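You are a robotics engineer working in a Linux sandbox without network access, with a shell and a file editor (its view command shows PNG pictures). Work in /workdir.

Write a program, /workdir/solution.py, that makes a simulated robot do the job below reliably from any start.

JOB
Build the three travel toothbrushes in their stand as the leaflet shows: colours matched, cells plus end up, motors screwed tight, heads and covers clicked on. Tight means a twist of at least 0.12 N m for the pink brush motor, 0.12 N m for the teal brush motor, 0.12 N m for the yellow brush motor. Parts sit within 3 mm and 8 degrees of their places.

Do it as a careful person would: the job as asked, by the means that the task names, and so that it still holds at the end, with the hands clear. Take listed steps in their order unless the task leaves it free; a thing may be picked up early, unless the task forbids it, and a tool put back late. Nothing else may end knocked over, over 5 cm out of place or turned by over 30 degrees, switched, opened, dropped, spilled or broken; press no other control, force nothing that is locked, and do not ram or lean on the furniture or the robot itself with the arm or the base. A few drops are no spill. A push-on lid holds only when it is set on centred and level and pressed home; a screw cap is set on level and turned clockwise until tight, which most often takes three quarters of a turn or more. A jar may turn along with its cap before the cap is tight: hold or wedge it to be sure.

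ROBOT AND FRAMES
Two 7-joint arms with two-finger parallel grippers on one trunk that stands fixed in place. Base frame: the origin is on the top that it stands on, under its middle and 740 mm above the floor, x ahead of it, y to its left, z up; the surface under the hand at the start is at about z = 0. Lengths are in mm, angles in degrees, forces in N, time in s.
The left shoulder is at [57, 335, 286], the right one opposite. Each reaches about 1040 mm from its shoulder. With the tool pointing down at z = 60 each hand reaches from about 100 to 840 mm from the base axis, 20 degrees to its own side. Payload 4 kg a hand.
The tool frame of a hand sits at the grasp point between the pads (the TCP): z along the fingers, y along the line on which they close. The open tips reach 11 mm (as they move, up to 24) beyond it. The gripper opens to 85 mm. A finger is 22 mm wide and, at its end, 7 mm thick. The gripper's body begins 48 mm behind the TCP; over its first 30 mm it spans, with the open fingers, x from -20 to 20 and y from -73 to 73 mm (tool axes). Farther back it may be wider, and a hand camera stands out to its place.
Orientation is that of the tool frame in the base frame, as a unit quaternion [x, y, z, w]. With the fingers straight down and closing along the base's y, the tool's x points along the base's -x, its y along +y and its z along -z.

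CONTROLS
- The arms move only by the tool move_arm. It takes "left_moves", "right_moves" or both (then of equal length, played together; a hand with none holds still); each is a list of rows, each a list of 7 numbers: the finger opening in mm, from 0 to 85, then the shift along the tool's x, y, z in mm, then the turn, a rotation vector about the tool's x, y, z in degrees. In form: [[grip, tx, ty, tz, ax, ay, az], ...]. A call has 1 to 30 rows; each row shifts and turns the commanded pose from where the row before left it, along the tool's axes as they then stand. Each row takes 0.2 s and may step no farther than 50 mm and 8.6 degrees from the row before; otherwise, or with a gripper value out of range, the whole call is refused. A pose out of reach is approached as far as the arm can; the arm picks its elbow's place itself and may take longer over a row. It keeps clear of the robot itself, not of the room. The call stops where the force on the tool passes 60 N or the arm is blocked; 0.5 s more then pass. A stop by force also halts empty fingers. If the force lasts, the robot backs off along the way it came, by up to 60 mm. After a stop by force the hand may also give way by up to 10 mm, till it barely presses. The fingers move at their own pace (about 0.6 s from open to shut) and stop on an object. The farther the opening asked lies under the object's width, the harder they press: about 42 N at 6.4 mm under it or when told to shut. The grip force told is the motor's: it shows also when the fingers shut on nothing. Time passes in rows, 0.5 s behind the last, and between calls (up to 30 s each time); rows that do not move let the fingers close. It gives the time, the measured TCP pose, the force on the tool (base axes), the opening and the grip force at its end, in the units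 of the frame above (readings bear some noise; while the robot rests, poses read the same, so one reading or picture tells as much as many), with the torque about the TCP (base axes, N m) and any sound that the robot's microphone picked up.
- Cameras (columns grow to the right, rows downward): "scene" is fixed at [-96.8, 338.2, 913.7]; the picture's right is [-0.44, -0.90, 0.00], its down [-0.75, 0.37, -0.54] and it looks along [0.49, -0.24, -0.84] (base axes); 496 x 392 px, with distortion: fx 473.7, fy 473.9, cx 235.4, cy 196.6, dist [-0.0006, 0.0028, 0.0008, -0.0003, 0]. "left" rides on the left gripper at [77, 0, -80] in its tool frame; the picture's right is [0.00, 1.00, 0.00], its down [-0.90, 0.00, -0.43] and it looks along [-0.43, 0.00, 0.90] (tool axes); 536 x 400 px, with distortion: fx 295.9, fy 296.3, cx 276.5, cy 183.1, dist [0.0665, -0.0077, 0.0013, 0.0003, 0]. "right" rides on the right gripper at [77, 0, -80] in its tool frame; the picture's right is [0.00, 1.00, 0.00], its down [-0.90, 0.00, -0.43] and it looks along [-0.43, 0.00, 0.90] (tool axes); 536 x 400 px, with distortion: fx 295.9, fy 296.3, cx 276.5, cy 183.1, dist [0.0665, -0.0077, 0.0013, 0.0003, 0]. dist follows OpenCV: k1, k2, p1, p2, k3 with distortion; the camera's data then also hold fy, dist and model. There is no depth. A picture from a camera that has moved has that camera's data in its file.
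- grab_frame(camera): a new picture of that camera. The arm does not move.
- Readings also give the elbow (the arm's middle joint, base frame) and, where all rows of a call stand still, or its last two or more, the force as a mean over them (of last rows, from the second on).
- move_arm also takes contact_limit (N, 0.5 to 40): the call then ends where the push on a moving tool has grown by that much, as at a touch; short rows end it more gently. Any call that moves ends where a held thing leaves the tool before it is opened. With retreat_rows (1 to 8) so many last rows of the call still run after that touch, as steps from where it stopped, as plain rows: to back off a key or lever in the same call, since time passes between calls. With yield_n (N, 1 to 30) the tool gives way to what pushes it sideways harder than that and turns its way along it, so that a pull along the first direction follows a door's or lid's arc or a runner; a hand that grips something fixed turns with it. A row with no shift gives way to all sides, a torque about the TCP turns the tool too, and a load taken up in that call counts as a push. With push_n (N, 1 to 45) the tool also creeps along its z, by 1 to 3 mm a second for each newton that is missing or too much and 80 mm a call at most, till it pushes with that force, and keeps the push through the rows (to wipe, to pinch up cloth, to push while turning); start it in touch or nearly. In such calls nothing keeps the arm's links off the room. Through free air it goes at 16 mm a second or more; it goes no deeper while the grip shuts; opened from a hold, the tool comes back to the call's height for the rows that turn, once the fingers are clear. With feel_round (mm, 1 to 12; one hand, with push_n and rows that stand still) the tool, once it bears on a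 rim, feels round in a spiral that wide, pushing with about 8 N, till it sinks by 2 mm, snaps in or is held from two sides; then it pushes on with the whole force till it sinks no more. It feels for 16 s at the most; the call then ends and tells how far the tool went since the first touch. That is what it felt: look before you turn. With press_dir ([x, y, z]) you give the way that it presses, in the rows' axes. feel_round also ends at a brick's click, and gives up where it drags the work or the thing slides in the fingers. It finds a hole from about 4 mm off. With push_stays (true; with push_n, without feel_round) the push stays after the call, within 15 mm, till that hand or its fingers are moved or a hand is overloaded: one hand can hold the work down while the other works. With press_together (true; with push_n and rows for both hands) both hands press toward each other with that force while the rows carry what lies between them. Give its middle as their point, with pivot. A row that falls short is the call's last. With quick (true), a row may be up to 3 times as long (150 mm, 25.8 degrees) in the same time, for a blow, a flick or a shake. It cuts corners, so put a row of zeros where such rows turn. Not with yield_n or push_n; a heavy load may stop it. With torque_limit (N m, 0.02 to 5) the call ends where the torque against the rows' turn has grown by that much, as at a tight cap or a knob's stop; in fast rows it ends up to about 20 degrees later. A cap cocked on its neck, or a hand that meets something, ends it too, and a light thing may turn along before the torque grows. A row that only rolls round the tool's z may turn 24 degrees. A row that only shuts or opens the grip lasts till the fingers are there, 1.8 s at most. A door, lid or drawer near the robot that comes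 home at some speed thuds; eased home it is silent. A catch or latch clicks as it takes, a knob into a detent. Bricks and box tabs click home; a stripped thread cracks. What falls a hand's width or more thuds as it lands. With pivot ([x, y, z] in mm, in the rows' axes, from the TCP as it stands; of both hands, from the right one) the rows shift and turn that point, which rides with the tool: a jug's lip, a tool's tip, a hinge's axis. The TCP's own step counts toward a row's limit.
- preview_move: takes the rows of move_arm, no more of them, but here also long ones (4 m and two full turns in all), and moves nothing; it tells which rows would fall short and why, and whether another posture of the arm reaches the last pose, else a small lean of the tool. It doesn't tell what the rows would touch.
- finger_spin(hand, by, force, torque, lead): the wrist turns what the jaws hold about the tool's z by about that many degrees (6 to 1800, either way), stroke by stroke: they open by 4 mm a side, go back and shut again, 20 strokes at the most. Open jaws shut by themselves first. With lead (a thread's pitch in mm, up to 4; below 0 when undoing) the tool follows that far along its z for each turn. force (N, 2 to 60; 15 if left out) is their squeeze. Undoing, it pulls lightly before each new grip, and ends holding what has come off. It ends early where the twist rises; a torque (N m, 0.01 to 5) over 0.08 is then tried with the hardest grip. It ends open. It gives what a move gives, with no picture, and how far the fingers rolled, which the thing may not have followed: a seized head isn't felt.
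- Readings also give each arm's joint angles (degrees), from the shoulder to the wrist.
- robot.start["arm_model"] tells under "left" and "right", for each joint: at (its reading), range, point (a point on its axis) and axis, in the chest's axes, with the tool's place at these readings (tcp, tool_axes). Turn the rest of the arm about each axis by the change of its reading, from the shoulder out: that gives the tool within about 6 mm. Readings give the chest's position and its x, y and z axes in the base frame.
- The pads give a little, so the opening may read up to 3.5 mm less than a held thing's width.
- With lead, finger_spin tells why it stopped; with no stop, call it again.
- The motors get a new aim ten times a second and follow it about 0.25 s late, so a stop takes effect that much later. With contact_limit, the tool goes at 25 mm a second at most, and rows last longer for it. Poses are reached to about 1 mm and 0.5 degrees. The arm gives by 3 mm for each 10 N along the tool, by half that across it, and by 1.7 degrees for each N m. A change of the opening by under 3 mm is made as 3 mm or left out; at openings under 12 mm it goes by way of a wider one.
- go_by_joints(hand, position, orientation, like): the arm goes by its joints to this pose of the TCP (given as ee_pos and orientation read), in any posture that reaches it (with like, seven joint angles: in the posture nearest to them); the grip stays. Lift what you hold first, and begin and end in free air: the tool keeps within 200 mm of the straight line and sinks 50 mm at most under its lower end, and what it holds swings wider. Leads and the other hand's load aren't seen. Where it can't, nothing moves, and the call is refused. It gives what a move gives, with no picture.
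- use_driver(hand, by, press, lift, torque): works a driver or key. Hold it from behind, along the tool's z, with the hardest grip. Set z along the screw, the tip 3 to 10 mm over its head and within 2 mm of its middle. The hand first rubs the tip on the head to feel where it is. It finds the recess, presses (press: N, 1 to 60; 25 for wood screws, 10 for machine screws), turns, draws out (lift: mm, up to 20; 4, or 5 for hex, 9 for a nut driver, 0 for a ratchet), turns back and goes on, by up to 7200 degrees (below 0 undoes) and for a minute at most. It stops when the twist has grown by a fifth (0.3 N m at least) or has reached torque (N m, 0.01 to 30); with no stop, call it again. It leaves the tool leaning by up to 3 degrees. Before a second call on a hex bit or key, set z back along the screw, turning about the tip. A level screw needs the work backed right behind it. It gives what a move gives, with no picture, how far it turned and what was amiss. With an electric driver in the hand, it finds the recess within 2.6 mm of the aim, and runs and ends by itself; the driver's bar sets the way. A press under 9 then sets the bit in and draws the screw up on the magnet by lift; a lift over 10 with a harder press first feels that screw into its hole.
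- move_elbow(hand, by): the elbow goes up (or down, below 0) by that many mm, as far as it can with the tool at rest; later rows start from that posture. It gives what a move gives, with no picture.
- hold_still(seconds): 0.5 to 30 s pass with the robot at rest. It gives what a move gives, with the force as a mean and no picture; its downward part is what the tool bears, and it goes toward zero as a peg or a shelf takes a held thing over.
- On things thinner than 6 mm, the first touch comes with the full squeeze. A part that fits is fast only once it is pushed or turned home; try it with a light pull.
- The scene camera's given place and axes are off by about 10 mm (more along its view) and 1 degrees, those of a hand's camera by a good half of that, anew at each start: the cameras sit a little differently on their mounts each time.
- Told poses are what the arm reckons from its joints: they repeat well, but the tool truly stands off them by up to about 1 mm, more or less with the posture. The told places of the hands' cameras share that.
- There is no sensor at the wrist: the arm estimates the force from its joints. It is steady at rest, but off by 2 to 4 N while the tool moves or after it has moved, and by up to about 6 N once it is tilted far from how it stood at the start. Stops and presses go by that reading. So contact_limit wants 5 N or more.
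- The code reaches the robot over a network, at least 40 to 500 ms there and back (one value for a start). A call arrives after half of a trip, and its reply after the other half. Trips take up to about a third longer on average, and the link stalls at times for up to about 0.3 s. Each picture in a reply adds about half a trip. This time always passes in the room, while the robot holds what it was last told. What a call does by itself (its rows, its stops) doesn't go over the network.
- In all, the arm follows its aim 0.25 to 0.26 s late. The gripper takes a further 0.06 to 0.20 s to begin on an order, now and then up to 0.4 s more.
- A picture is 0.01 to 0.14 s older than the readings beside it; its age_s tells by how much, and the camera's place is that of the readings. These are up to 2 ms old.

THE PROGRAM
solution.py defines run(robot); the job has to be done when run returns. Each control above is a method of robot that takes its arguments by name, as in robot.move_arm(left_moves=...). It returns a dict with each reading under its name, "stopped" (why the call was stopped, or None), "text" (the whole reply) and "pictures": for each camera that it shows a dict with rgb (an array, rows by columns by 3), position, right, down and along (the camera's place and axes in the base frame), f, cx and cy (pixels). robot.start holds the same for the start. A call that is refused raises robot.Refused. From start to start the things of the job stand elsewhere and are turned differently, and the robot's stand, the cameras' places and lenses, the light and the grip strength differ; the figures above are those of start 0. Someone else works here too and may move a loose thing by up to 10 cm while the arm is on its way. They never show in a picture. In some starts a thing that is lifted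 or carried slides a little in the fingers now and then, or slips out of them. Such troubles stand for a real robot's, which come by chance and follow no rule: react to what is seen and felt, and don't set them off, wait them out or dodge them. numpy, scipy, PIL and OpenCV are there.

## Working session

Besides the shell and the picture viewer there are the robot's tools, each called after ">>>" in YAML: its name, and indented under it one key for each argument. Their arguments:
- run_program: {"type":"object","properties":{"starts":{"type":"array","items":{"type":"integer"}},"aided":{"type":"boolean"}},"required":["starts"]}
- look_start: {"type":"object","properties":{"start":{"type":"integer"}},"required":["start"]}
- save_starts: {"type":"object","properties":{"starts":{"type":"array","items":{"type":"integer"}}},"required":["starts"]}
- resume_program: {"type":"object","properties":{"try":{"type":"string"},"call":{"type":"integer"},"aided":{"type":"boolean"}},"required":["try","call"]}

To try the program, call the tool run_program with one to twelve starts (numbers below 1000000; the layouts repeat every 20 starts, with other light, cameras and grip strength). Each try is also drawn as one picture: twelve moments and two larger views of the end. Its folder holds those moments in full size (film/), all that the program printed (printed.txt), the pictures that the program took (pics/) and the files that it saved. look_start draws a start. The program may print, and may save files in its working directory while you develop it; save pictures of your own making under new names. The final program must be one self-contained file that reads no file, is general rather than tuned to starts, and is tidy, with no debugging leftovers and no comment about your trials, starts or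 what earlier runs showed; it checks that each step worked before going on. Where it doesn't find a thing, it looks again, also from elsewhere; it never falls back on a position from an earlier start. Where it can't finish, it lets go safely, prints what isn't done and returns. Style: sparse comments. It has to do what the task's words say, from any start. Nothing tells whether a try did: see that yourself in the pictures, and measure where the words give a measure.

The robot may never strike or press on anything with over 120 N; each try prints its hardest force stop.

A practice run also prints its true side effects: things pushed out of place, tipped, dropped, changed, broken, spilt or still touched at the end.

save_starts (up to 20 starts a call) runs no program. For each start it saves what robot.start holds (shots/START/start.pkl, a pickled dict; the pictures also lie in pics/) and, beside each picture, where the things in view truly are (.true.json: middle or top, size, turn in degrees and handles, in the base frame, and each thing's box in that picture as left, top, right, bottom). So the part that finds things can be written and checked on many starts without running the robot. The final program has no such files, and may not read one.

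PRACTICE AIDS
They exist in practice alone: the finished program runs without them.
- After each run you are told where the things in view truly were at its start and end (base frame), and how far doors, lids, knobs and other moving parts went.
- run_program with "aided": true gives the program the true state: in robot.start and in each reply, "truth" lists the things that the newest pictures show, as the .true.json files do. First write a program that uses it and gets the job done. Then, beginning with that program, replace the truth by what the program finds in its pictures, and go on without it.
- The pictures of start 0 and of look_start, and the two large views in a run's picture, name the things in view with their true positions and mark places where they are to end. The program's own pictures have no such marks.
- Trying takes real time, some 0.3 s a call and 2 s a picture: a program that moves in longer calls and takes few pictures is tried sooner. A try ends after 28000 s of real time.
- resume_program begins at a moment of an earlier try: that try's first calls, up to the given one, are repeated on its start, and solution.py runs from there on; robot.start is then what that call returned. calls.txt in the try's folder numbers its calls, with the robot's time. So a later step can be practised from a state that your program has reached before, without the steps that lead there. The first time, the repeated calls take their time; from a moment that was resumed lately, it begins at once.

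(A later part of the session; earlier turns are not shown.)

>>> run_program:
  starts: [203,204,205,201,202,16,18,125,105]
  aided: true

```text
start 203: the program ran to its end; ended at 2366 s after 1378 calls; force stops 0; side effects: none; picture: runs/034_start203/film.png
truly, at the start (base frame, mm): stone toothbrush stand middle [365.0, -114.0, 12.0], turned 0.0 degrees; pink brush handle middle [-46.0, -131.0, 29.0], turned 94.0 degrees; battery cell middle [128.0, 167.0, 25.0], turned 80.0 degrees; black seal ring middle [94.0, -98.0, 19.0], turned 1.0 degrees; teal brush handle middle [413.0, 113.0, 29.0], turned -8.0 degrees; battery cell middle [172.0, -38.0, 33.0], turned 159.0 degrees; black seal ring middle [152.0, -97.0, 19.0], turned 1.0 degrees; yellow brush handle middle [525.0, -192.0, 29.0], turned -78.0 degrees; battery cell middle [371.0, 46.0, 25.0], turned 142.0 degrees; black seal ring middle [210.0, -95.0, 19.0], turned 1.0 degrees; pink brush motor middle [594.0, -109.0, 13.0], turned 168.0 degrees; pink brush head middle [646.0, -26.0, 42.0], turned 1.0 degrees; pink brush cover middle [649.0, -113.0, 13.0], turned 49.0 degrees; teal brush motor middle [795.0, 81.0, 13.0], turned -161.0 degrees; teal brush head middle [704.0, -25.0, 42.0], turned 1.0 degrees; teal brush cover middle [646.0, -208.0, 13.0], turned 16.0 degrees
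truly, at the end (base frame, mm): stone toothbrush stand middle [367.0, -115.0, 12.0], turned 0.0 degrees; pink brush handle middle [297.0, -114.0, 33.0], turned -177.0 degrees; black seal ring middle [437.0, -115.0, 50.0], turned 58.0 degrees; teal brush handle middle [367.0, -114.0, 33.0], turned -50.0 degrees; black seal ring middle [298.0, -114.0, 50.0], turned 31.0 degrees; yellow brush handle middle [437.0, -115.0, 33.0], turned -76.0 degrees; black seal ring middle [367.0, -114.0, 50.0], turned 19.0 degrees; pink brush motor middle [297.0, -114.0, 83.0], turned 118.0 degrees; pink brush head middle [297.0, -114.0, 134.0], turned 14.0 degrees; pink brush cover middle [297.0, -114.0, 134.0], turned -34.0 degrees; teal brush motor middle [367.0, -114.0, 83.0], turned 32.0 degrees; teal brush head middle [368.0, -114.0, 134.0], turned 17.0 degrees; teal brush cover middle [367.0, -114.0, 134.0], turned -78.0 degrees; yellow brush motor middle [437.0, -115.0, 83.0], turned -68.0 degrees; yellow brush head middle [437.0, -115.0, 134.0], turned 0.0 degrees; yellow brush cover middle [437.0, -115.0, 134.0], turned -47.0 degrees
yellow brush, cell: the part slipped out of the fingers
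yellow brush, cell: the cell has slid in the fingers
teal brush, cover: the part slipped out of the fingers
DONE

start 204: the program ran to its end; ended at 2362 s after 1295 calls; force stops 0; side effects: none; picture: runs/034_start204/film.png
truly, at the start (base frame, mm): stone toothbrush stand middle [329.0, 93.0, 12.0], turned -101.0 degrees; pink brush handle middle [545.0, 185.0, 29.0], turned -48.0 degrees; battery cell middle [728.0, 170.0, 25.0], turned 77.0 degrees; black seal ring middle [722.0, 40.0, 19.0], turned 175.0 degrees; teal brush handle middle [656.0, 117.0, 29.0], turned 143.0 degrees; battery cell middle [590.0, -94.0, 25.0], turned -133.0 degrees; black seal ring middle [665.0, 44.0, 19.0], turned 175.0 degrees; yellow brush handle middle [490.0, 26.0, 29.0], turned 12.0 degrees; battery cell middle [353.0, -95.0, 25.0], turned 135.0 degrees; black seal ring middle [607.0, 49.0, 19.0], turned 175.0 degrees; pink brush motor middle [104.0, -133.0, 13.0], turned -46.0 degrees; pink brush head middle [156.0, 31.0, 42.0], turned 178.0 degrees; pink brush cover middle [7.0, 121.0, 13.0], turned -136.0 degrees; teal brush motor middle [271.0, -107.0, 13.0], turned 140.0 degrees; teal brush head middle [98.0, 33.0, 42.0], turned 178.0 degrees; teal brush cover middle [504.0, -74.0, 13.0], turned 84.0 degrees
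truly, at the end (base frame, mm): stone toothbrush stand middle [330.0, 92.0, 12.0], turned -101.0 degrees; pink brush handle middle [342.0, 161.0, 33.0], turned -135.0 degrees; black seal ring middle [343.0, 161.0, 50.0], turned -137.0 degrees; teal brush handle middle [330.0, 92.0, 33.0], turned 71.0 degrees; black seal ring middle [318.0, 23.0, 50.0], turned 153.0 degrees; yellow brush handle middle [317.0, 23.0, 33.0], turned -39.0 degrees; black seal ring middle [330.0, 92.0, 50.0], turned 141.0 degrees; pink brush motor middle [342.0, 161.0, 83.0], turned 36.0 degrees; pink brush head middle [342.0, 161.0, 135.0], turned 177.0 degrees; pink brush cover middle [342.0, 161.0, 134.0], turned 37.0 degrees; teal brush motor middle [330.0, 92.0, 83.0], turned 75.0 degrees; teal brush head middle [330.0, 93.0, 134.0], turned -166.0 degrees; teal brush cover middle [330.0, 92.0, 134.0], turned 8.0 degrees; yellow brush motor middle [317.0, 23.0, 83.0], turned -38.0 degrees; yellow brush head middle [317.0, 24.0, 134.0], turned 167.0 degrees; yellow brush cover middle [317.0, 23.0, 134.0], turned -129.0 degrees
teal brush, motor: the part slipped out of the fingers
DONE

start 205: the program ran to its end; ended at 3147 s after 1700 calls; force stops 0; side effects: none; picture: runs/034_start205/film.png
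truly, at the start (base frame, mm): stone toothbrush stand middle [447.0, 81.0, 12.0], turned -109.0 degrees; pink brush handle middle [292.0, 110.0, 29.0], turned 166.0 degrees; battery cell middle [262.0, 381.0, 25.0], turned -148.0 degrees; black seal ring middle [387.0, 354.0, 19.0], turned -82.0 degrees; teal brush handle middle [244.0, 153.0, 29.0], turned 73.0 degrees; battery cell middle [233.0, 339.0, 25.0], turned 153.0 degrees; black seal ring middle [396.0, 296.0, 19.0], turned -82.0 degrees; yellow brush handle middle [250.0, 453.0, 29.0], turned 167.0 degrees; battery cell middle [208.0, 210.0, 25.0], turned -155.0 degrees; black seal ring middle [404.0, 239.0, 19.0], turned -82.0 degrees; pink brush motor middle [112.0, 41.0, 13.0], turned 6.0 degrees; pink brush head middle [326.0, -220.0, 42.0], turned -73.0 degrees; pink brush cover middle [482.0, -244.0, 13.0], turned 22.0 degrees; teal brush motor middle [270.0, 224.0, 13.0], turned -22.0 degrees; teal brush head middle [343.0, -276.0, 42.0], turned -73.0 degrees; teal brush cover middle [111.0, -117.0, 13.0], turned -137.0 degrees
truly, at the end (base frame, mm): stone toothbrush stand middle [447.0, 82.0, 12.0], turned -109.0 degrees; pink brush handle middle [470.0, 147.0, 33.0], turned 174.0 degrees; black seal ring middle [470.0, 148.0, 50.0], turned -103.0 degrees; teal brush handle middle [447.0, 82.0, 33.0], turned 53.0 degrees; black seal ring middle [423.0, 15.0, 50.0], turned -87.0 degrees; yellow brush handle middle [424.0, 15.0, 33.0], turned 116.0 degrees; pink brush motor middle [470.0, 147.0, 83.0], turned 140.0 degrees; pink brush head middle [470.0, 147.0, 134.0], turned -33.0 degrees; pink brush cover middle [470.0, 147.0, 134.0], turned 91.0 degrees; teal brush motor middle [447.0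, 82.0, 83.0], turned -20.0 degrees; teal brush head middle [447.0, 81.0, 134.0], turned -44.0 degrees; teal brush cover middle [447.0, 82.0, 134.0], turned -105.0 degrees; yellow brush motor middle [424.0, 15.0, 83.0], turned -121.0 degrees; yellow brush head middle [424.0, 15.0, 134.0], turned -120.0 degrees; yellow brush cover middle [424.0, 15.0, 134.0], turned -131.0 degrees
teal brush, cell: the part slipped out of the fingers
teal brush, cell: the part slipped out of the fingers
pink brush, cell: the part slipped out of the fingers
pink brush, cell: the part slipped out of the fingers
teal brush, motor: the teal motor isn't between the fingers
yellow brush, head: the yellow head has slid in the fingers
yellow brush, head: the part slipped out of the fingers
DONE

start 201: the program ran to its end; ended at 2464 s after 1432 calls; force stops 0; side effects: none; picture: runs/034_start201/film.png
truly, at the start (base frame, mm): stone toothbrush stand middle [462.0, 67.0, 12.0], turned -85.0 degrees; pink brush handle middle [329.0, -94.0, 29.0], turned 26.0 degrees; battery cell middle [46.0, -159.0, 25.0], turned -18.0 degrees; black seal ring middle [110.0, -62.0, 19.0], turned -4.0 degrees; teal brush handle middle [276.0, 150.0, 29.0], turned -154.0 degrees; battery cell middle [215.0, -281.0, 25.0], turned 148.0 degrees; black seal ring middle [168.0, -65.0, 19.0], turned -4.0 degrees; yellow brush handle middle [235.0, -186.0, 29.0], turned 166.0 degrees; battery cell middle [411.0, -69.0, 25.0], turned 164.0 degrees; black seal ring middle [226.0, -69.0, 19.0], turned -4.0 degrees; pink brush motor middle [438.0, -192.0, 13.0], turned 171.0 degrees; pink brush head middle [640.0, -16.0, 42.0], turned 0.0 degrees; pink brush cover middle [702.0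, 188.0, 13.0], turned -82.0 degrees; teal brush motor middle [763.0, -145.0, 13.0], turned 135.0 degrees; teal brush head middle [698.0, -16.0, 42.0], turned 0.0 degrees; teal brush cover middle [812.0, 44.0, 13.0], turned -82.0 degrees
truly, at the end (base frame, mm): stone toothbrush stand middle [465.0, 66.0, 12.0], turned -85.0 degrees; pink brush handle middle [459.0, 136.0, 33.0], turned 45.0 degrees; black seal ring middle [459.0, 136.0, 50.0], turned 70.0 degrees; teal brush handle middle [465.0, 66.0, 33.0], turned -160.0 degrees; black seal ring middle [472.0, -4.0, 50.0], turned 68.0 degrees; yellow brush handle middle [472.0, -4.0, 33.0], turned -166.0 degrees; black seal ring middle [464.0, 65.0, 50.0], turned 30.0 degrees; pink brush motor middle [459.0, 136.0, 83.0], turned 15.0 degrees; pink brush head middle [459.0, 136.0, 135.0], turned 74.0 degrees; pink brush cover middle [459.0, 136.0, 134.0], turned 150.0 degrees; teal brush motor middle [465.0, 66.0, 83.0], turned -99.0 degrees; teal brush head middle [465.0, 66.0, 134.0], turned 15.0 degrees; teal brush cover middle [465.0, 66.0, 134.0], turned 161.0 degrees; yellow brush motor middle [472.0, -4.0, 83.0], turned -51.0 degrees; yellow brush head middle [472.0, -4.0, 135.0], turned 0.0 degrees; yellow brush cover middle [472.0, -4.0, 134.0], turned 142.0 degrees
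pink brush, cell: the part slipped out of the fingers
pink brush, head: the pink head has slid in the fingers
yellow brush, cover: the part slipped out of the fingers
DONE

start 202: the program ran to its end; ended at 3333 s after 1895 calls; force stops 0; side effects: none; picture: runs/034_start202/film.png
truly, at the start (base frame, mm): stone toothbrush stand middle [465.0, -144.0, 12.0], turned 174.0 degrees; pink brush handle middle [687.0, 301.0, 29.0], turned 157.0 degrees; battery cell middle [785.0, -126.0, 25.0], turned 173.0 degrees; black seal ring middle [668.0, 4.0, 19.0], turned -180.0 degrees; teal brush handle middle [464.0, 93.0, 29.0], turned 6.0 degrees; battery cell middle [545.0, 143.0, 25.0], turned -129.0 degrees; black seal ring middle [610.0, 3.0, 19.0], turned -180.0 degrees; yellow brush handle middle [745.0, -10.0, 29.0], turned -177.0 degrees; battery cell middle [433.0, -71.0, 25.0], turned 85.0 degrees; black seal ring middle [552.0, 3.0, 19.0], turned -180.0 degrees; pink brush motor middle [325.0, 98.0, 13.0], turned -135.0 degrees; pink brush head middle [151.0, 12.0, 42.0], turned -172.0 degrees; pink brush cover middle [320.0, -20.0, 13.0], turned -17.0 degrees; teal brush motor middle [258.0, 310.0, 13.0], turned 74.0 degrees; teal brush head middle [94.0, 4.0, 42.0], turned -172.0 degrees; teal brush cover middle [215.0, 221.0, 13.0], turned 150.0 degrees
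truly, at the end (base frame, mm): stone toothbrush stand middle [465.0, -143.0, 12.0], turned 174.0 degrees; pink brush handle middle [534.0, -150.0, 33.0], turned 121.0 degrees; black seal ring middle [396.0, -136.0, 50.0], turned 135.0 degrees; teal brush handle middle [466.0, -143.0, 33.0], turned 44.0 degrees; black seal ring middle [534.0, -150.0, 50.0], turned 165.0 degrees; yellow brush handle middle [396.0, -136.0, 33.0], turned 78.0 degrees; black seal ring middle [465.0, -143.0, 50.0], turned -152.0 degrees; pink brush motor middle [534.0, -150.0, 83.0], turned 73.0 degrees; pink brush head middle [534.0, -150.0, 134.0], turned -173.0 degrees; pink brush cover middle [320.0, -20.0, 13.0], turned -17.0 degrees; teal brush motor middle [466.0, -143.0, 83.0], turned 20.0 degrees; teal brush head middle [466.0, -144.0, 134.0], turned -140.0 degrees; teal brush cover middle [468.0, -148.0, 142.0], turned 126.0 degrees; yellow brush motor middle [396.0, -136.0, 83.0], turned -23.0 degrees; yellow brush head middle [396.0, -136.0, 135.0], turned -168.0 degrees; yellow brush cover middle [137.0, -124.0, 13.0], turned 6.0 degrees
teal brush, motor: the teal motor isn't between the fingers
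teal brush, motor: it doesn't go home
yellow brush, motor: the part slipped out of the fingers
teal brush, cover: the part slipped out of the fingers
teal brush, cover: it isn't on the brush
teal brush, cover: it isn't on the brush
teal brush, cover: no cover for the teal brush is to be seen
teal brush, cover: it doesn't go home
teal brush, cover: it isn't on the brush
teal brush, cover: no cover for the teal brush is to be seen
Traceback (most recent call last):
  File "solution.py", line 2092, in dev_run
    job.build(kind, brush); job.checkpoint()
    ~~~~~~~~~^^^^^^^^^^^^^
  File "solution.py", line 1992, in build
    raise Trouble(f"the {kind} of the {brush.name} isn't in place")
<run_path>.Trouble: the cover of the teal brush isn't in place

start 16: the program ran to its end; ended at 2623 s after 1426 calls; force stops 0; side effects: none; picture: runs/034_start16/film.png
truly, at the start (base frame, mm): stone toothbrush stand middle [444.0, 59.0, 12.0], turned 180.0 degrees; pink brush handle middle [398.0, -51.0, 29.0], turned -173.0 degrees; battery cell middle [733.0, 126.0, 25.0], turned 21.0 degrees; black seal ring middle [638.0, -21.0, 19.0], turned -179.0 degrees; teal brush handle middle [606.0, -133.0, 29.0], turned 50.0 degrees; battery cell middle [455.0, 136.0, 25.0], turned -140.0 degrees; black seal ring middle [580.0, -22.0, 19.0], turned -179.0 degrees; yellow brush handle middle [312.0, -35.0, 29.0], turned 17.0 degrees; battery cell middle [265.0, 143.0, 25.0], turned -137.0 degrees; black seal ring middle [522.0, -23.0, 19.0], turned -179.0 degrees; pink brush motor middle [317.0, -114.0, 13.0], turned -38.0 degrees; pink brush head middle [162.0, -9.0, 42.0], turned -174.0 degrees; pink brush cover middle [222.0, 210.0, 13.0], turned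 151.0 degrees; teal brush motor middle [71.0, 91.0, 13.0], turned -32.0 degrees; teal brush head middle [105.0, -15.0, 42.0], turned -174.0 degrees; teal brush cover middle [182.0, 106.0, 13.0], turned -99.0 degrees
truly, at the end (base frame, mm): stone toothbrush stand middle [444.0, 61.0, 12.0], turned 180.0 degrees; pink brush handle middle [515.0, 60.0, 33.0], turned -164.0 degrees; teal brush handle middle [445.0, 61.0, 33.0], turned 85.0 degrees; black seal ring middle [444.0, 61.0, 50.0], turned -172.0 degrees; yellow brush handle middle [374.0, 61.0, 33.0], turned 42.0 degrees; black seal ring middle [514.0, 60.0, 50.0], turned -172.0 degrees; pink brush motor middle [515.0, 60.0, 83.0], turned 11.0 degrees; pink brush head middle [515.0, 60.0, 134.0], turned 125.0 degrees; pink brush cover middle [515.0, 60.0, 134.0], turned 67.0 degrees; teal brush motor middle [445.0, 61.0, 83.0], turned -74.0 degrees; teal brush head middle [445.0, 61.0, 134.0], turned 154.0 degrees; teal brush cover middle [445.0, 61.0, 134.0], turned 82.0 degrees; yellow brush motor middle [374.0, 61.0, 83.0], turned 171.0 degrees; yellow brush head middle [375.0, 61.0, 134.0], turned 142.0 degrees; yellow brush cover middle [374.0, 61.0, 134.0], turned -108.0 degrees
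teal brush, motor: the teal motor isn't between the fingers
pink brush, motor: the part slipped out of the fingers
DONE

start 18: the program ran to its end; ended at 2221 s after 1274 calls; force stops 1, the hardest at 95 N; side effects: none; picture: runs/034_start18/film.png
truly, at the start (base frame, mm): stone toothbrush stand middle [374.0, 126.0, 12.0], turned -5.0 degrees; pink brush handle middle [787.0, 109.0, 29.0], turned -98.0 degrees; battery cell middle [772.0, -105.0, 25.0], turned -116.0 degrees; black seal ring middle [718.0, 16.0, 19.0], turned 180.0 degrees; teal brush handle middle [525.0, -96.0, 29.0], turned -165.0 degrees; battery cell middle [688.0, -36.0, 33.0], turned 100.0 degrees; black seal ring middle [660.0, 16.0, 19.0], turned 180.0 degrees; yellow brush handle middle [536.0, -49.0, 29.0], turned -6.0 degrees; battery cell middle [436.0, -19.0, 25.0], turned 177.0 degrees; black seal ring middle [602.0, 16.0, 19.0], turned 180.0 degrees; pink brush motor middle [-26.0, 109.0, 13.0], turned 124.0 degrees; pink brush head middle [146.0, -44.0, 42.0], turned -178.0 degrees; pink brush cover middle [302.0, 7.0, 13.0], turned -49.0 degrees; teal brush cover middle [345.0, -92.0, 13.0], turned -117.0 degrees; yellow brush motor middle [508.0, 12.0, 13.0], turned 38.0 degrees; yellow brush head middle [204.0, -42.0, 42.0], turned -178.0 degrees
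truly, at the end (base frame, mm): stone toothbrush stand middle [375.0, 125.0, 12.0], turned -5.0 degrees; pink brush handle middle [306.0, 132.0, 33.0], turned -27.0 degrees; black seal ring middle [306.0, 132.0, 50.0], turned -95.0 degrees; teal brush handle middle [375.0, 125.0, 33.0], turned 153.0 degrees; yellow brush handle middle [445.0, 119.0, 33.0], turned 11.0 degrees; pink brush motor middle [306.0, 132.0, 83.0], turned -140.0 degrees; pink brush head middle [306.0, 132.0, 134.0], turned -147.0 degrees; pink brush cover middle [306.0, 132.0, 134.0], turned -122.0 degrees; teal brush motor middle [375.0, 125.0, 83.0], turned 40.0 degrees; teal brush head middle [375.0, 125.0, 134.0], turned -134.0 degrees; teal brush cover middle [375.0, 125.0, 134.0], turned -117.0 degrees; yellow brush motor middle [445.0, 119.0, 83.0], turned -75.0 degrees; yellow brush head middle [445.0, 119.0, 134.0], turned -87.0 degrees; yellow brush cover middle [445.0, 119.0, 134.0], turned -87.0 degrees
pink brush, motor: the pink motor has slid in the fingers
pink brush, cover: the left arm was stopped: stopped in row 4 (left hand): the force on the tool passed its limit at 95 N (the readings are from after the stop); the commanded pose is now the measured one
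DONE

start 125: the program ran to its end; ended at 2628 s after 1265 calls; force stops 0; side effects: none; picture: runs/034_start125/film.png
truly, at the start (base frame, mm): stone toothbrush stand middle [447.0, 81.0, 12.0], turned -109.0 degrees; pink brush handle middle [292.0, 110.0, 29.0], turned 166.0 degrees; battery cell middle [262.0, 381.0, 25.0], turned -148.0 degrees; black seal ring middle [387.0, 354.0, 19.0], turned -82.0 degrees; teal brush handle middle [244.0, 153.0, 29.0], turned 73.0 degrees; battery cell middle [233.0, 339.0, 25.0], turned 153.0 degrees; black seal ring middle [396.0, 297.0, 19.0], turned -82.0 degrees; yellow brush handle middle [250.0, 453.0, 29.0], turned 167.0 degrees; battery cell middle [208.0, 210.0, 25.0], turned -155.0 degrees; black seal ring middle [404.0, 239.0, 19.0], turned -82.0 degrees; pink brush motor middle [112.0, 41.0, 13.0], turned 6.0 degrees; pink brush head middle [326.0, -220.0, 42.0], turned -73.0 degrees; pink brush cover middle [482.0, -244.0, 13.0], turned 22.0 degrees; teal brush motor middle [270.0, 224.0, 13.0], turned -22.0 degrees; teal brush head middle [343.0, -275.0, 42.0], turned -73.0 degrees; teal brush cover middle [111.0, -117.0, 13.0], turned -137.0 degrees
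truly, at the end (base frame, mm): stone toothbrush stand middle [447.0, 82.0, 12.0], turned -109.0 degrees; pink brush handle middle [471.0, 148.0, 33.0], turned 163.0 degrees; black seal ring middle [470.0, 148.0, 50.0], turned -59.0 degrees; teal brush handle middle [448.0, 82.0, 33.0], turned 49.0 degrees; yellow brush handle middle [425.0, 16.0, 33.0], turned 131.0 degrees; black seal ring middle [447.0, 82.0, 50.0], turned -92.0 degrees; pink brush motor middle [471.0, 148.0, 83.0], turned 140.0 degrees; pink brush head middle [471.0, 148.0, 134.0], turned -29.0 degrees; pink brush cover middle [471.0, 148.0, 134.0], turned 86.0 degrees; teal brush motor middle [448.0, 82.0, 83.0], turned 24.0 degrees; teal brush head middle [448.0, 82.0, 134.0], turned -43.0 degrees; teal brush cover middle [448.0, 82.0, 134.0], turned 75.0 degrees; yellow brush motor middle [425.0, 16.0, 83.0], turned -114.0 degrees; yellow brush head middle [425.0, 17.0, 134.0], turned 136.0 degrees; yellow brush cover middle [425.0, 16.0, 134.0], turned -109.0 degrees
yellow brush, head: the yellow head has slid in the fingers
yellow brush, head: the part slipped out of the fingers
DONE

start 105: the program ran to its end; ended at 2525 s after 1406 calls; force stops 0; side effects: none; picture: runs/034_start105/film.png
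truly, at the start (base frame, mm): stone toothbrush stand middle [447.0, 81.0, 12.0], turned -109.0 degrees; pink brush handle middle [292.0, 110.0, 29.0], turned 166.0 degrees; battery cell middle [262.0, 381.0, 25.0], turned -148.0 degrees; black seal ring middle [387.0, 354.0, 19.0], turned -82.0 degrees; teal brush handle middle [244.0, 153.0, 29.0], turned 73.0 degrees; battery cell middle [233.0, 339.0, 25.0], turned 153.0 degrees; black seal ring middle [396.0, 296.0, 19.0], turned -82.0 degrees; yellow brush handle middle [250.0, 453.0, 29.0], turned 167.0 degrees; battery cell middle [208.0, 210.0, 25.0], turned -155.0 degrees; black seal ring middle [404.0, 239.0, 19.0], turned -82.0 degrees; pink brush motor middle [112.0, 41.0, 13.0], turned 6.0 degrees; pink brush head middle [326.0, -220.0, 42.0], turned -73.0 degrees; pink brush cover middle [482.0, -244.0, 13.0], turned 22.0 degrees; teal brush motor middle [270.0, 224.0, 13.0], turned -22.0 degrees; teal brush head middle [343.0, -276.0, 42.0], turned -73.0 degrees; teal brush cover middle [111.0, -117.0, 13.0], turned -137.0 degrees
truly, at the end (base frame, mm): stone toothbrush stand middle [447.0, 82.0, 12.0], turned -109.0 degrees; pink brush handle middle [470.0, 147.0, 33.0], turned 155.0 degrees; black seal ring middle [470.0, 148.0, 50.0], turned -62.0 degrees; teal brush handle middle [447.0, 81.0, 33.0], turned 42.0 degrees; black seal ring middle [424.0, 15.0, 50.0], turned -91.0 degrees; yellow brush handle middle [424.0, 15.0, 33.0], turned 102.0 degrees; black seal ring middle [446.0, 82.0, 50.0], turned -99.0 degrees; pink brush motor middle [470.0, 147.0, 83.0], turned 138.0 degrees; pink brush head middle [470.0, 147.0, 134.0], turned -27.0 degrees; pink brush cover middle [470.0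, 147.0, 134.0], turned -78.0 degrees; teal brush motor middle [447.0, 81.0, 83.0], turned 123.0 degrees; teal brush head middle [447.0, 81.0, 134.0], turned -43.0 degrees; teal brush cover middle [447.0, 81.0, 134.0], turned -104.0 degrees; yellow brush motor middle [424.0, 15.0, 83.0], turned -79.0 degrees; yellow brush head middle [424.0, 15.0, 134.0], turned -58.0 degrees; yellow brush cover middle [424.0, 15.0, 134.0], turned -130.0 degrees
yellow brush, motor: the part slipped out of the fingers
yellow brush, motor: the part slipped out of the fingers
DONE
```

```bash
cd /workdir; awk '/== cover pink/{c++} c==1' runs/034_start18/log.txt | cut -c1-200 | head -32; echo; awk '/== head pink/{c++} /== cover/{c=9} c==1' runs/034_start201/log.txt | grep -v -E "measure|plan|refind" | sed 's/.*\(TRUE\) \[(.*(.head/\1 head/' | cut -c1-150 | head -60
```

```text
[2022|126|1147] == cover pink brush
[2022|126|1147]   plan pink cover left 3.4 True
[2033|127|1153]    refind pink cover [302.0, 7.2, 13.1] [0.66, -0.75, -0.02] 0.82 0.79
[2045|127|1161]    at grasp [0.0, -0.3, -0.7] 0.81 0.82 lean 61.4
[2047|127|1162]    width 25.5 17.6
[2064|128|1172]    measure pink brush [304.4, 132.2, 168.1] [-0.4, 0.3] 0.95 337
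[2069|128|1176]    load [0.3, -0.2, 0.0, -0.0, -2.1, 0.0, 0.3] amount 0.26 match 0.84 0.85 94 width 25.5
[2074|128|1181]    TRUE load off (tool) [-0.1, 0.2, 0.8] tilt 1 vs 0.2
[2074|128|1181]    TRUE [('handle', [-0.3, 0.6], 4.0, 0, -30.0), ('cell', [-0.3, 0.6], 8.0, 0, -119.0), ('ring', [-0.2, 0.5], 48.0, 0, -98.0), ('motor', [0.1, 0.3], 52.0, 0, -143.0), ('head', [0.4, -0
[2084|128|1184]    felt [298.6, 120.7, 168.4] [-0.4, -0.5, -0.1] [-1.6, 2.2, 10.8]
[2084|128|1184]    insert cover (0, 0) height 100.3 [-1.6, 2.2, 10.8]
[2095|129|1193]    measure pink brush [304.8, 132.0, 176.9] [-0.2, 0.3] 0.91 309
[2095|129|1193]    gauge cover 99.4 0.9 166
[2095|129|1193]    TRUE [('handle', [-0.2, 0.7], 4.0, 0, -29.0), ('cell', [-0.2, 0.7], 8.0, 0, -119.0), ('ring', [-0.2, 0.6], 48.0, 0, -98.0), ('motor', [-0.1, 0.4], 52.0, 0, -143.0), ('head', [0.1, 0
[2108|129|1202]    push [303.9, 131.9, 207.3] [0.1, 0.7, 12.2]
[2109|129|1203]    push [305.3, 131.7, 207.5] [-0.7, 0.8, 20.4]
[2110|129|1204]    push [305.2, 131.6, 207.4] [-0.5, 1.5, 29.0]
[2112|129|1205]    push [304.8, 131.4, 207.3] [-0.7, 1.1, 34.6]
[2113|129|1206] call move_arm ['heard: snap', 'stopped in row 4 (left hand): the force on the tool passed its limit at 95 N (the readings are from after the stop); the commanded']
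[2113|129|1206] !! pink brush, cover: the left arm was stopped: stopped in row 4 (left hand): the force on the tool passed its limit at 95 N (the readings are from after the stop); the commanded pose 
[2113|129|1206] 
[2131|129|1215]    measure pink brush [304.5, 132.0, 183.2] [-0.2, 0.3] 0.82 291
[2131|129|1215]    gauge cover 90.8 0.86 166
[2131|129|1215]    TRUE [('handle', [-0.1, -0.3], 4.0, 0, -27.0), ('cell', [-0.1, 0.7], 8.0, 0, -117.0), ('ring', [-0.0, -0.4], 48.0, 0, -95.0), ('motor', [0.1, -0.6], 52.0, 0, -141.0), ('head', [0.3,
[2144|130|1224]    push [304.2, 132.8, 199.7] [-0.8, 1.6, 5.9]
[2146|130|1225]    push [304.2, 133.1, 199.7] [-1.8, 1.0, 12.0]
[2147|130|1226]    push [304.5, 133.0, 199.6] [-1.0, 0.9, 17.3]
[2149|130|1227]    push [304.4, 133.6, 199.5] [-2.1, 0.8, 23.2]
[2150|130|1228]    push [304.7, 133.7, 199.5] [-1.6, -2.0, 27.5]
[2151|130|1229]    push [304.6, 133.6, 199.4] [-2.2, -0.9, 33.5]
[2153|130|1230]    push [304.6, 133.3, 199.4] [-2.1, 0.9, 39.4]
[2154|130|1231]    push [304.8, 133.2, 199.3] [-2.6, -0.5, 44.9]

[1772|138|1019] == head pink brush
[1789|140|1027]    found [639.6, -16.2, 26.9] [-0.01, 0.0, 1.0] 1.0 0.48
[1801|140|1035]    at grasp [-0.0, 0.1, 0.0] 0.86 0.3 lean -0.1
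[1803|140|1036]    width 12.5 27.9
[1817|142|1050]    load [5.0, 0.2, -0.6, -0.0, -12.9, 0.0, 0.0] amount 1.62 match 0.38 0.54 24 width 12.5
[1817|142|1050] !! pink brush, head: the pink head has slid in the fingers
[1817|142|1050] 
[1818|142|1051]    set down 1.0 [443.1, -205.7, 27.0]
[1833|142|1057]    felt [442.6, -205.6, 28.1] [0.3, 0.1, 0.0] [-2.1, 0.3, 7.6]
[1849|143|1067]    gauge head 100.0 0.0 82
[1849|143|1067]    TRUE [('handle', [-0.1, -0.1], 4.0, 0, 45.0), ('cell', [0.9, -0.1], 8.0, 0, -130.0), ('ring', [0.9, -0.3], 48.0, 0, 70.0), ('motor'
[1867|145|1076]    found [449.9, -217.6, 6.7] [0.5, -0.86, 0.0] 0.97 0.63
[1889|145|1090]    at grasp [-0.2, -0.3, 0.1] 0.92 0.49 lean 44.7
[1891|145|1091]    width 12.5 28.7
[1912|147|1106]    load [1.1, 0.3, -2.6, -0.1, 0.8, 0.1, 0.0] amount 0.33 match 0.62 0.5 66 width 12.0
[1915|147|1109]    TRUE load off (tool) [0.2, -0.4, -0.3] tilt 2 vs 0.5
TRUE head', [-0.5, -0.0], 120.0, 2, 74.0)]
[1919|147|1111]    felt [440.6, 147.2, 132.4] [0.1, -0.4, -1.8] [-2.5, 0.1, 2.8]
[1921|147|1113]    push [440.6, 146.6, 127.9] [-3.9, -0.3, 10.8]
[1922|147|1114]    push [441.5, 146.8, 127.5] [-4.6, -1.1, 12.7]
[1922|147|1114]    insert head (0, 0) height 103.8 [-4.6, -1.1, 12.7]
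[1924|147|1115] call move_arm ['heard: snap']
[1924|147|1115]    push [441.1, 145.9, 123.6] [-2.8, -0.2, 10.9]
[1936|147|1124]    gauge head 102.5 1.0 72
TRUE head', [1.5, 0.6], 100.0, 2, 74.0)]
[1936|147|1124] checkpoint 1124
```

```bash
cd /workdir; awk '/== cover teal/{c++} c==1' runs/034_start202/log.txt | grep -v -E "^\S+ $" | sed "s/TRUE \[(.*(.head/TRUE head/" | cut -c1-165 | head -120
```

```text
[2600|132|1473] == cover teal brush
[2600|132|1473]   plan teal cover right 23.3 False
[2616|133|1482]    refind teal cover [215.8, 221.4, 11.9] [-0.86, 0.51, 0.02] 0.68 0.63
[2616|133|1482]    found [215.8, 221.4, 11.9] [-0.86, 0.51, 0.02] 0.68 0.63
[2626|134|1489]    at grasp [0.3, 0.4, 0.3] 0.58 0.58 lean -89.0
[2628|134|1490]    width 25.3 19.0
[2631|136|1493]    set down 3.4 [400.3, 120.0, 26.9]
[2652|137|1500]   plan teal cover right 3.3 True
[2665|137|1507]    refind teal cover [400.3, 119.3, 13.7] [1.0, -0.01, -0.03] 0.67 0.63
[2665|139|1507]    found [400.3, 119.2, 13.6] [1.0, -0.01, -0.03] 0.67 0.63
[2674|139|1512]    at grasp [-0.5, 0.0, -0.2] 0.27 0.57 lean 61.6
[2676|139|1513]    width 25.6 19.4
[2681|139|1517] call go_by_joints ['heard: thud', 'stopped (right hand): the held thing left the tool; the commanded pose is now the measured one']
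[2681|139|1517] !! teal brush, cover: the part slipped out of the fingers
[2692|140|1524]    measure teal brush [464.2, -143.6, 176.7] [-0.4, -0.1] 0.85 348
[2692|140|1524]    gauge cover 94.0 0.14 168
[2692|140|1524]    TRUE head', [-0.5, -0.5], 100.0, 0, -139.0)]
[2778|148|1568] search: boards 2 missing [] weak []
[2778|148|1568]   plan teal cover left 3.2 True
[2800|148|1575]    refind teal cover [398.7, 104.5, 14.0] [0.99, -0.11, -0.03] 0.68 0.65
[2800|149|1575]    found [398.9, 104.6, 13.6] [0.99, -0.11, -0.03] 0.72 0.65
[2810|150|1580]    at grasp [0.9, 0.0, -0.7] 0.47 0.61 lean 61.5
[2812|150|1581]    width 25.3 19.0
[2832|151|1592]    measure teal brush [463.9, -143.7, 168.6] [-0.2, -0.1] 0.71 276
[2840|151|1596]    load [-0.4, -0.2, -0.6, 0.1, -1.1, -0.2, -0.1] amount 0.22 match 0.5 0.64 94 width 25.3
[2844|151|1601]    TRUE load off (tool) [-0.7, 0.1, -0.2] tilt 2 vs 0.1
[2844|151|1601]    TRUE head', [-0.0, -0.4], 100.0, 0, -139.0), ('cover', [0.3, -0.2], 173.0, 2, 127.0)]
[2854|151|1604]    felt [464.5, -131.8, 167.9] [0.5, 0.5, -0.1] [-1.7, 2.2, 5.9]
[2854|151|1604]    insert cover (0, 0) height 99.5 [-1.7, 2.2, 5.9]
[2867|152|1613]    measure teal brush [463.2, -143.1, 176.2] [-0.3, 0.2] 0.65 271
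[2867|152|1613]    gauge cover 91.8 0.2 170
[2867|152|1613]    TRUE head', [0.6, -0.8], 100.0, 0, -139.0), ('cover', [1.6, -3.8], 100.0, 2, 126.0)]
[2867|152|1613] !! teal brush, cover: it isn't on the brush
[2876|152|1621]    measure teal brush [462.8, -143.0, 176.6] [-0.5, 0.2] 0.76 323
[2876|152|1621]    gauge cover 99.1 0.67 168
[2876|152|1621]    TRUE head', [0.8, -0.9], 100.0, 0, -139.0), ('cover', [1.8, -3.9], 100.0, 2, 126.0)]
[2886|152|1627]    push [462.4, -143.6, 207.8] [-0.9, -1.1, 5.0]
[2888|152|1628]    push [462.4, -143.4, 207.7] [-0.1, -0.9, 10.7]
[2889|152|1629]    push [462.0, -143.6, 207.6] [0.1, -1.0, 16.1]
[2890|152|1630]    push [462.2, -143.5, 207.6] [-0.8, 0.4, 21.3]
[2892|152|1631]    push [462.2, -143.5, 207.6] [-0.7, -1.1, 26.1]
[2893|152|1632]    push [462.3, -143.9, 207.4] [0.0, -0.6, 29.4]
[2894|152|1633]    push [462.3, -143.4, 207.5] [0.0, -0.3, 34.3]
[2896|152|1634]    push [462.6, -143.3, 207.5] [-0.5, -0.6, 39.5]
[2897|152|1635]    push [462.4, -143.5, 207.5] [-0.3, -0.2, 43.6]
[2898|152|1636]    push [462.2, -143.5, 207.4] [0.0, 0.0, 45.7]
[2900|152|1637]    push [462.3, -143.7, 207.4] [0.1, 0.4, 47.2]
[2916|153|1648]    measure teal brush [464.3, -141.4, 183.1] [0.0, 0.7] 0.79 305
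[2916|153|1648]    gauge cover 91.2 0.27 167
[2916|153|1648]    TRUE head', [0.7, -2.0], 100.0, 2, -139.0), ('cover', [1.7, -5.1], 100.0, 0, 126.0)]
[2916|153|1648] !! teal brush, cover: it isn't on the brush
[2924|154|1655]    measure teal brush [463.5, -140.0, 176.3] [-0.3, 1.3] 0.77 319
[2924|154|1655]    gauge cover 91.9 0.25 169
[2924|154|1655]    TRUE head', [1.3, -3.0], 100.0, 2, -139.0), ('cover', [2.3, -6.2], 100.0, 0, 126.0)]
[3008|161|1699] search: boards 2 missing [('cover', 'teal')] weak []
[3008|161|1699] !! teal brush, cover: no cover for the teal brush is to be seen
[3026|162|1706]    measure teal brush [465.1, -143.5, 177.2] [-0.1, 0.1] 0.79 302
[3026|162|1706]    gauge cover 99.0 0.81 167
[3026|162|1706]    TRUE head', [-0.1, -0.5], 100.0, 2, -139.0), ('cover', [0.9, -3.5], 100.0, 0, 126.0)]
[3038|162|1715]    push [465.1, -143.3, 207.7] [-0.4, 0.5, 8.0]
[3040|162|1716]    push [466.5, -142.5, 207.7] [-1.7, -0.2, 15.0]
[3041|162|1717]    push [466.3, -142.5, 207.6] [-1.9, -0.3, 22.4]
[3042|162|1718]    push [466.2, -142.9, 207.6] [-1.7, -0.4, 29.7]
[3044|162|1719]    push [466.8, -142.6, 207.5] [-2.6, -0.7, 36.9]
[3045|162|1720]    push [466.8, -143.4, 207.4] [-2.6, -0.9, 42.4]
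[3046|162|1721]    push [466.8, -143.4, 207.4] [-2.5, -1.3, 47.7]
[3064|163|1732]    measure teal brush [466.4, -141.8, 183.0] [0.4, 0.7] 0.74 333
[3064|163|1732]    gauge cover 98.4 0.83 168
[3064|163|1732]    TRUE head', [-1.1, -1.6], 100.0, 2, -139.0), ('cover', [0.9, -4.7], 100.0, 1, 126.0)]
[3076|163|1741]    push [466.7, -141.1, 207.7] [1.1, -0.2, 6.6]
[3078|163|1742]    push [467.8, -140.4, 207.6] [0.3, -0.6, 14.3]
[3079|163|1743]    push [468.0, -140.8, 207.6] [0.0, -0.6, 21.4]
[3081|163|1744]    push [467.7, -141.9, 207.5] [0.6, -0.4, 28.6]
[3082|163|1745]    push [468.3, -141.7, 207.5] [-0.4, -0.9, 36.3]
[3083|163|1746]    push [467.9, -141.4, 207.4] [-0.1, -1.3, 43.3]
[3085|163|1747]    push [467.8, -141.2, 207.4] [-0.2, -1.3, 45.1]
[3086|163|1748]    push [467.9, -141.5, 207.4] [-0.3, -1.1, 48.6]
[3104|164|1759]    measure teal brush [467.2, -141.8, 182.6] [0.6, 0.6] 0.76 336
[3104|164|1759]    gauge cover 98.5 0.82 168
[3104|164|1759]    TRUE head', [-0.7, -1.6], 100.0, 2, -139.0), ('cover', [0.2, -4.7], 100.0, 1, 126.0)]
[3116|164|1768]    push [468.0, -142.2, 207.8] [1.0, 1.2, 6.3]
[3118|164|1769]    push [468.8, -141.2, 207.6] [0.2, 0.7, 13.3]
[3119|164|1770]    push [468.8, -141.1, 207.6] [-0.3, 0.5, 20.4]
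[3120|164|1771]    push [468.4, -141.0, 207.5] [-0.1, 0.4, 27.4]
[3122|164|1772]    push [468.3, -141.1, 207.5] [-0.5, 0.4, 35.1]
[3123|164|1773]    push [468.6, -141.2, 207.5] [-1.3, -0.1, 42.6]
[3124|164|1774]    push [468.5, -141.0, 207.4] [-1.3, -0.4, 46.1]
[3142|165|1785]    measure teal brush [467.2, -141.7, 182.6] [0.6, 0.7] 0.76 342
[3142|165|1785]    gauge cover 98.6 0.83 167
[3142|165|1785]    TRUE head', [-0.7, -1.7], 100.0, 2, -139.0), ('cover', [0.2, -4.8], 100.0, 1, 126.0)]
[3152|165|1791]    push [468.1, -141.4, 207.7] [0.0, 0.7, 7.6]
[3153|165|1792]    push [468.2, -140.8, 207.6] [-0.4, 0.1, 14.8]
[3154|165|1793]    push [468.2, -141.3, 207.6] [-0.4, 0.4, 21.6]
[3156|165|1794]    push [468.3, -141.0, 207.5] [-0.7, -0.1, 29.0]
[3157|165|1795]    push [468.7, -141.7, 207.5] [-1.5, -0.2, 36.1]
[3158|165|1796]    push [469.1, -141.4, 207.7] [-2.3, -1.1, 43.6]
[3160|165|1797]    push [468.9, -141.3, 207.7] [-1.7, -1.3, 45.4]
[3161|165|1798]    push [468.9, -141.1, 207.7] [-1.7, -1.2, 47.3]
[3179|166|1809]    measure teal brush [466.8, -142.0, 182.5] [0.6, 0.7] 0.76 340
[3179|166|1809]    gauge cover 98.5 0.86 168
[3179|166|1809]    TRUE head', [-0.4, -1.5], 100.0, 2, -140.0), ('cover', [0.6, -4.6], 99.0, 1, 126.0)]
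[3179|166|1809] !! teal brush, cover: it doesn't go home
[3188|166|1817]    measure teal brush [467.1, -142.0, 182.5] [0.6, 0.7] 0.75 340
[3188|166|1817]    gauge cover 98.4 0.86 168
[3188|166|1817]    TRUE head', [-0.6, -1.4], 100.0, 2, -140.0), ('cover', [0.3, -4.5], 99.0, 1, 126.0)]
[3201|167|1826]    push [467.7, -141.6, 207.6] [0.7, -0.3, 5.9]
[3202|167|1827]    push [467.7, -141.4, 207.5] [0.4, -0.5, 13.0]
[3204|167|1828]    push [468.7, -141.8, 207.4] [-0.3, -0.8, 20.9]
[3205|167|1829]    push [468.3, -141.7, 207.4] [0.0, -1.8, 28.0]
[3206|167|1830]    push [468.5, -141.5, 207.3] [0.0, -2.3, 35.2]
[3208|167|1831]    push [468.7, -141.6, 207.3] [0.0, -3.0, 42.3]
[3209|167|1832]    push [468.2, -141.3, 207.4] [-0.7, -4.0, 46.6]
[3222|167|1841]    measure teal brush [467.6, -139.0, 182.2] [0.7, 1.6] 0.72 281
[3222|167|1841]    gauge cover 91.3 0.18 170
[3222|167|1841]    TRUE head', [-1.1, -3.6], 100.0, 2, -140.0), ('cover', [0.9, -7.9], 99.0, 2, 126.0)]
[3222|167|1841] !! teal brush, cover: it isn't on the brush
[3229|168|1848]    measure teal brush [467.5, -138.7, 176.1] [0.7, 1.9] 0.69 307
[3229|168|1848]    gauge cover 91.9 0.23 170
[3229|168|1848]    TRUE head', [-0.9, -3.9], 100.0, 2, -140.0), ('cover', [1.0, -8.1], 99.0, 2, 126.0)]
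[3313|173|1892] search: boards 2 missing [('cover', 'teal')] weak []
```

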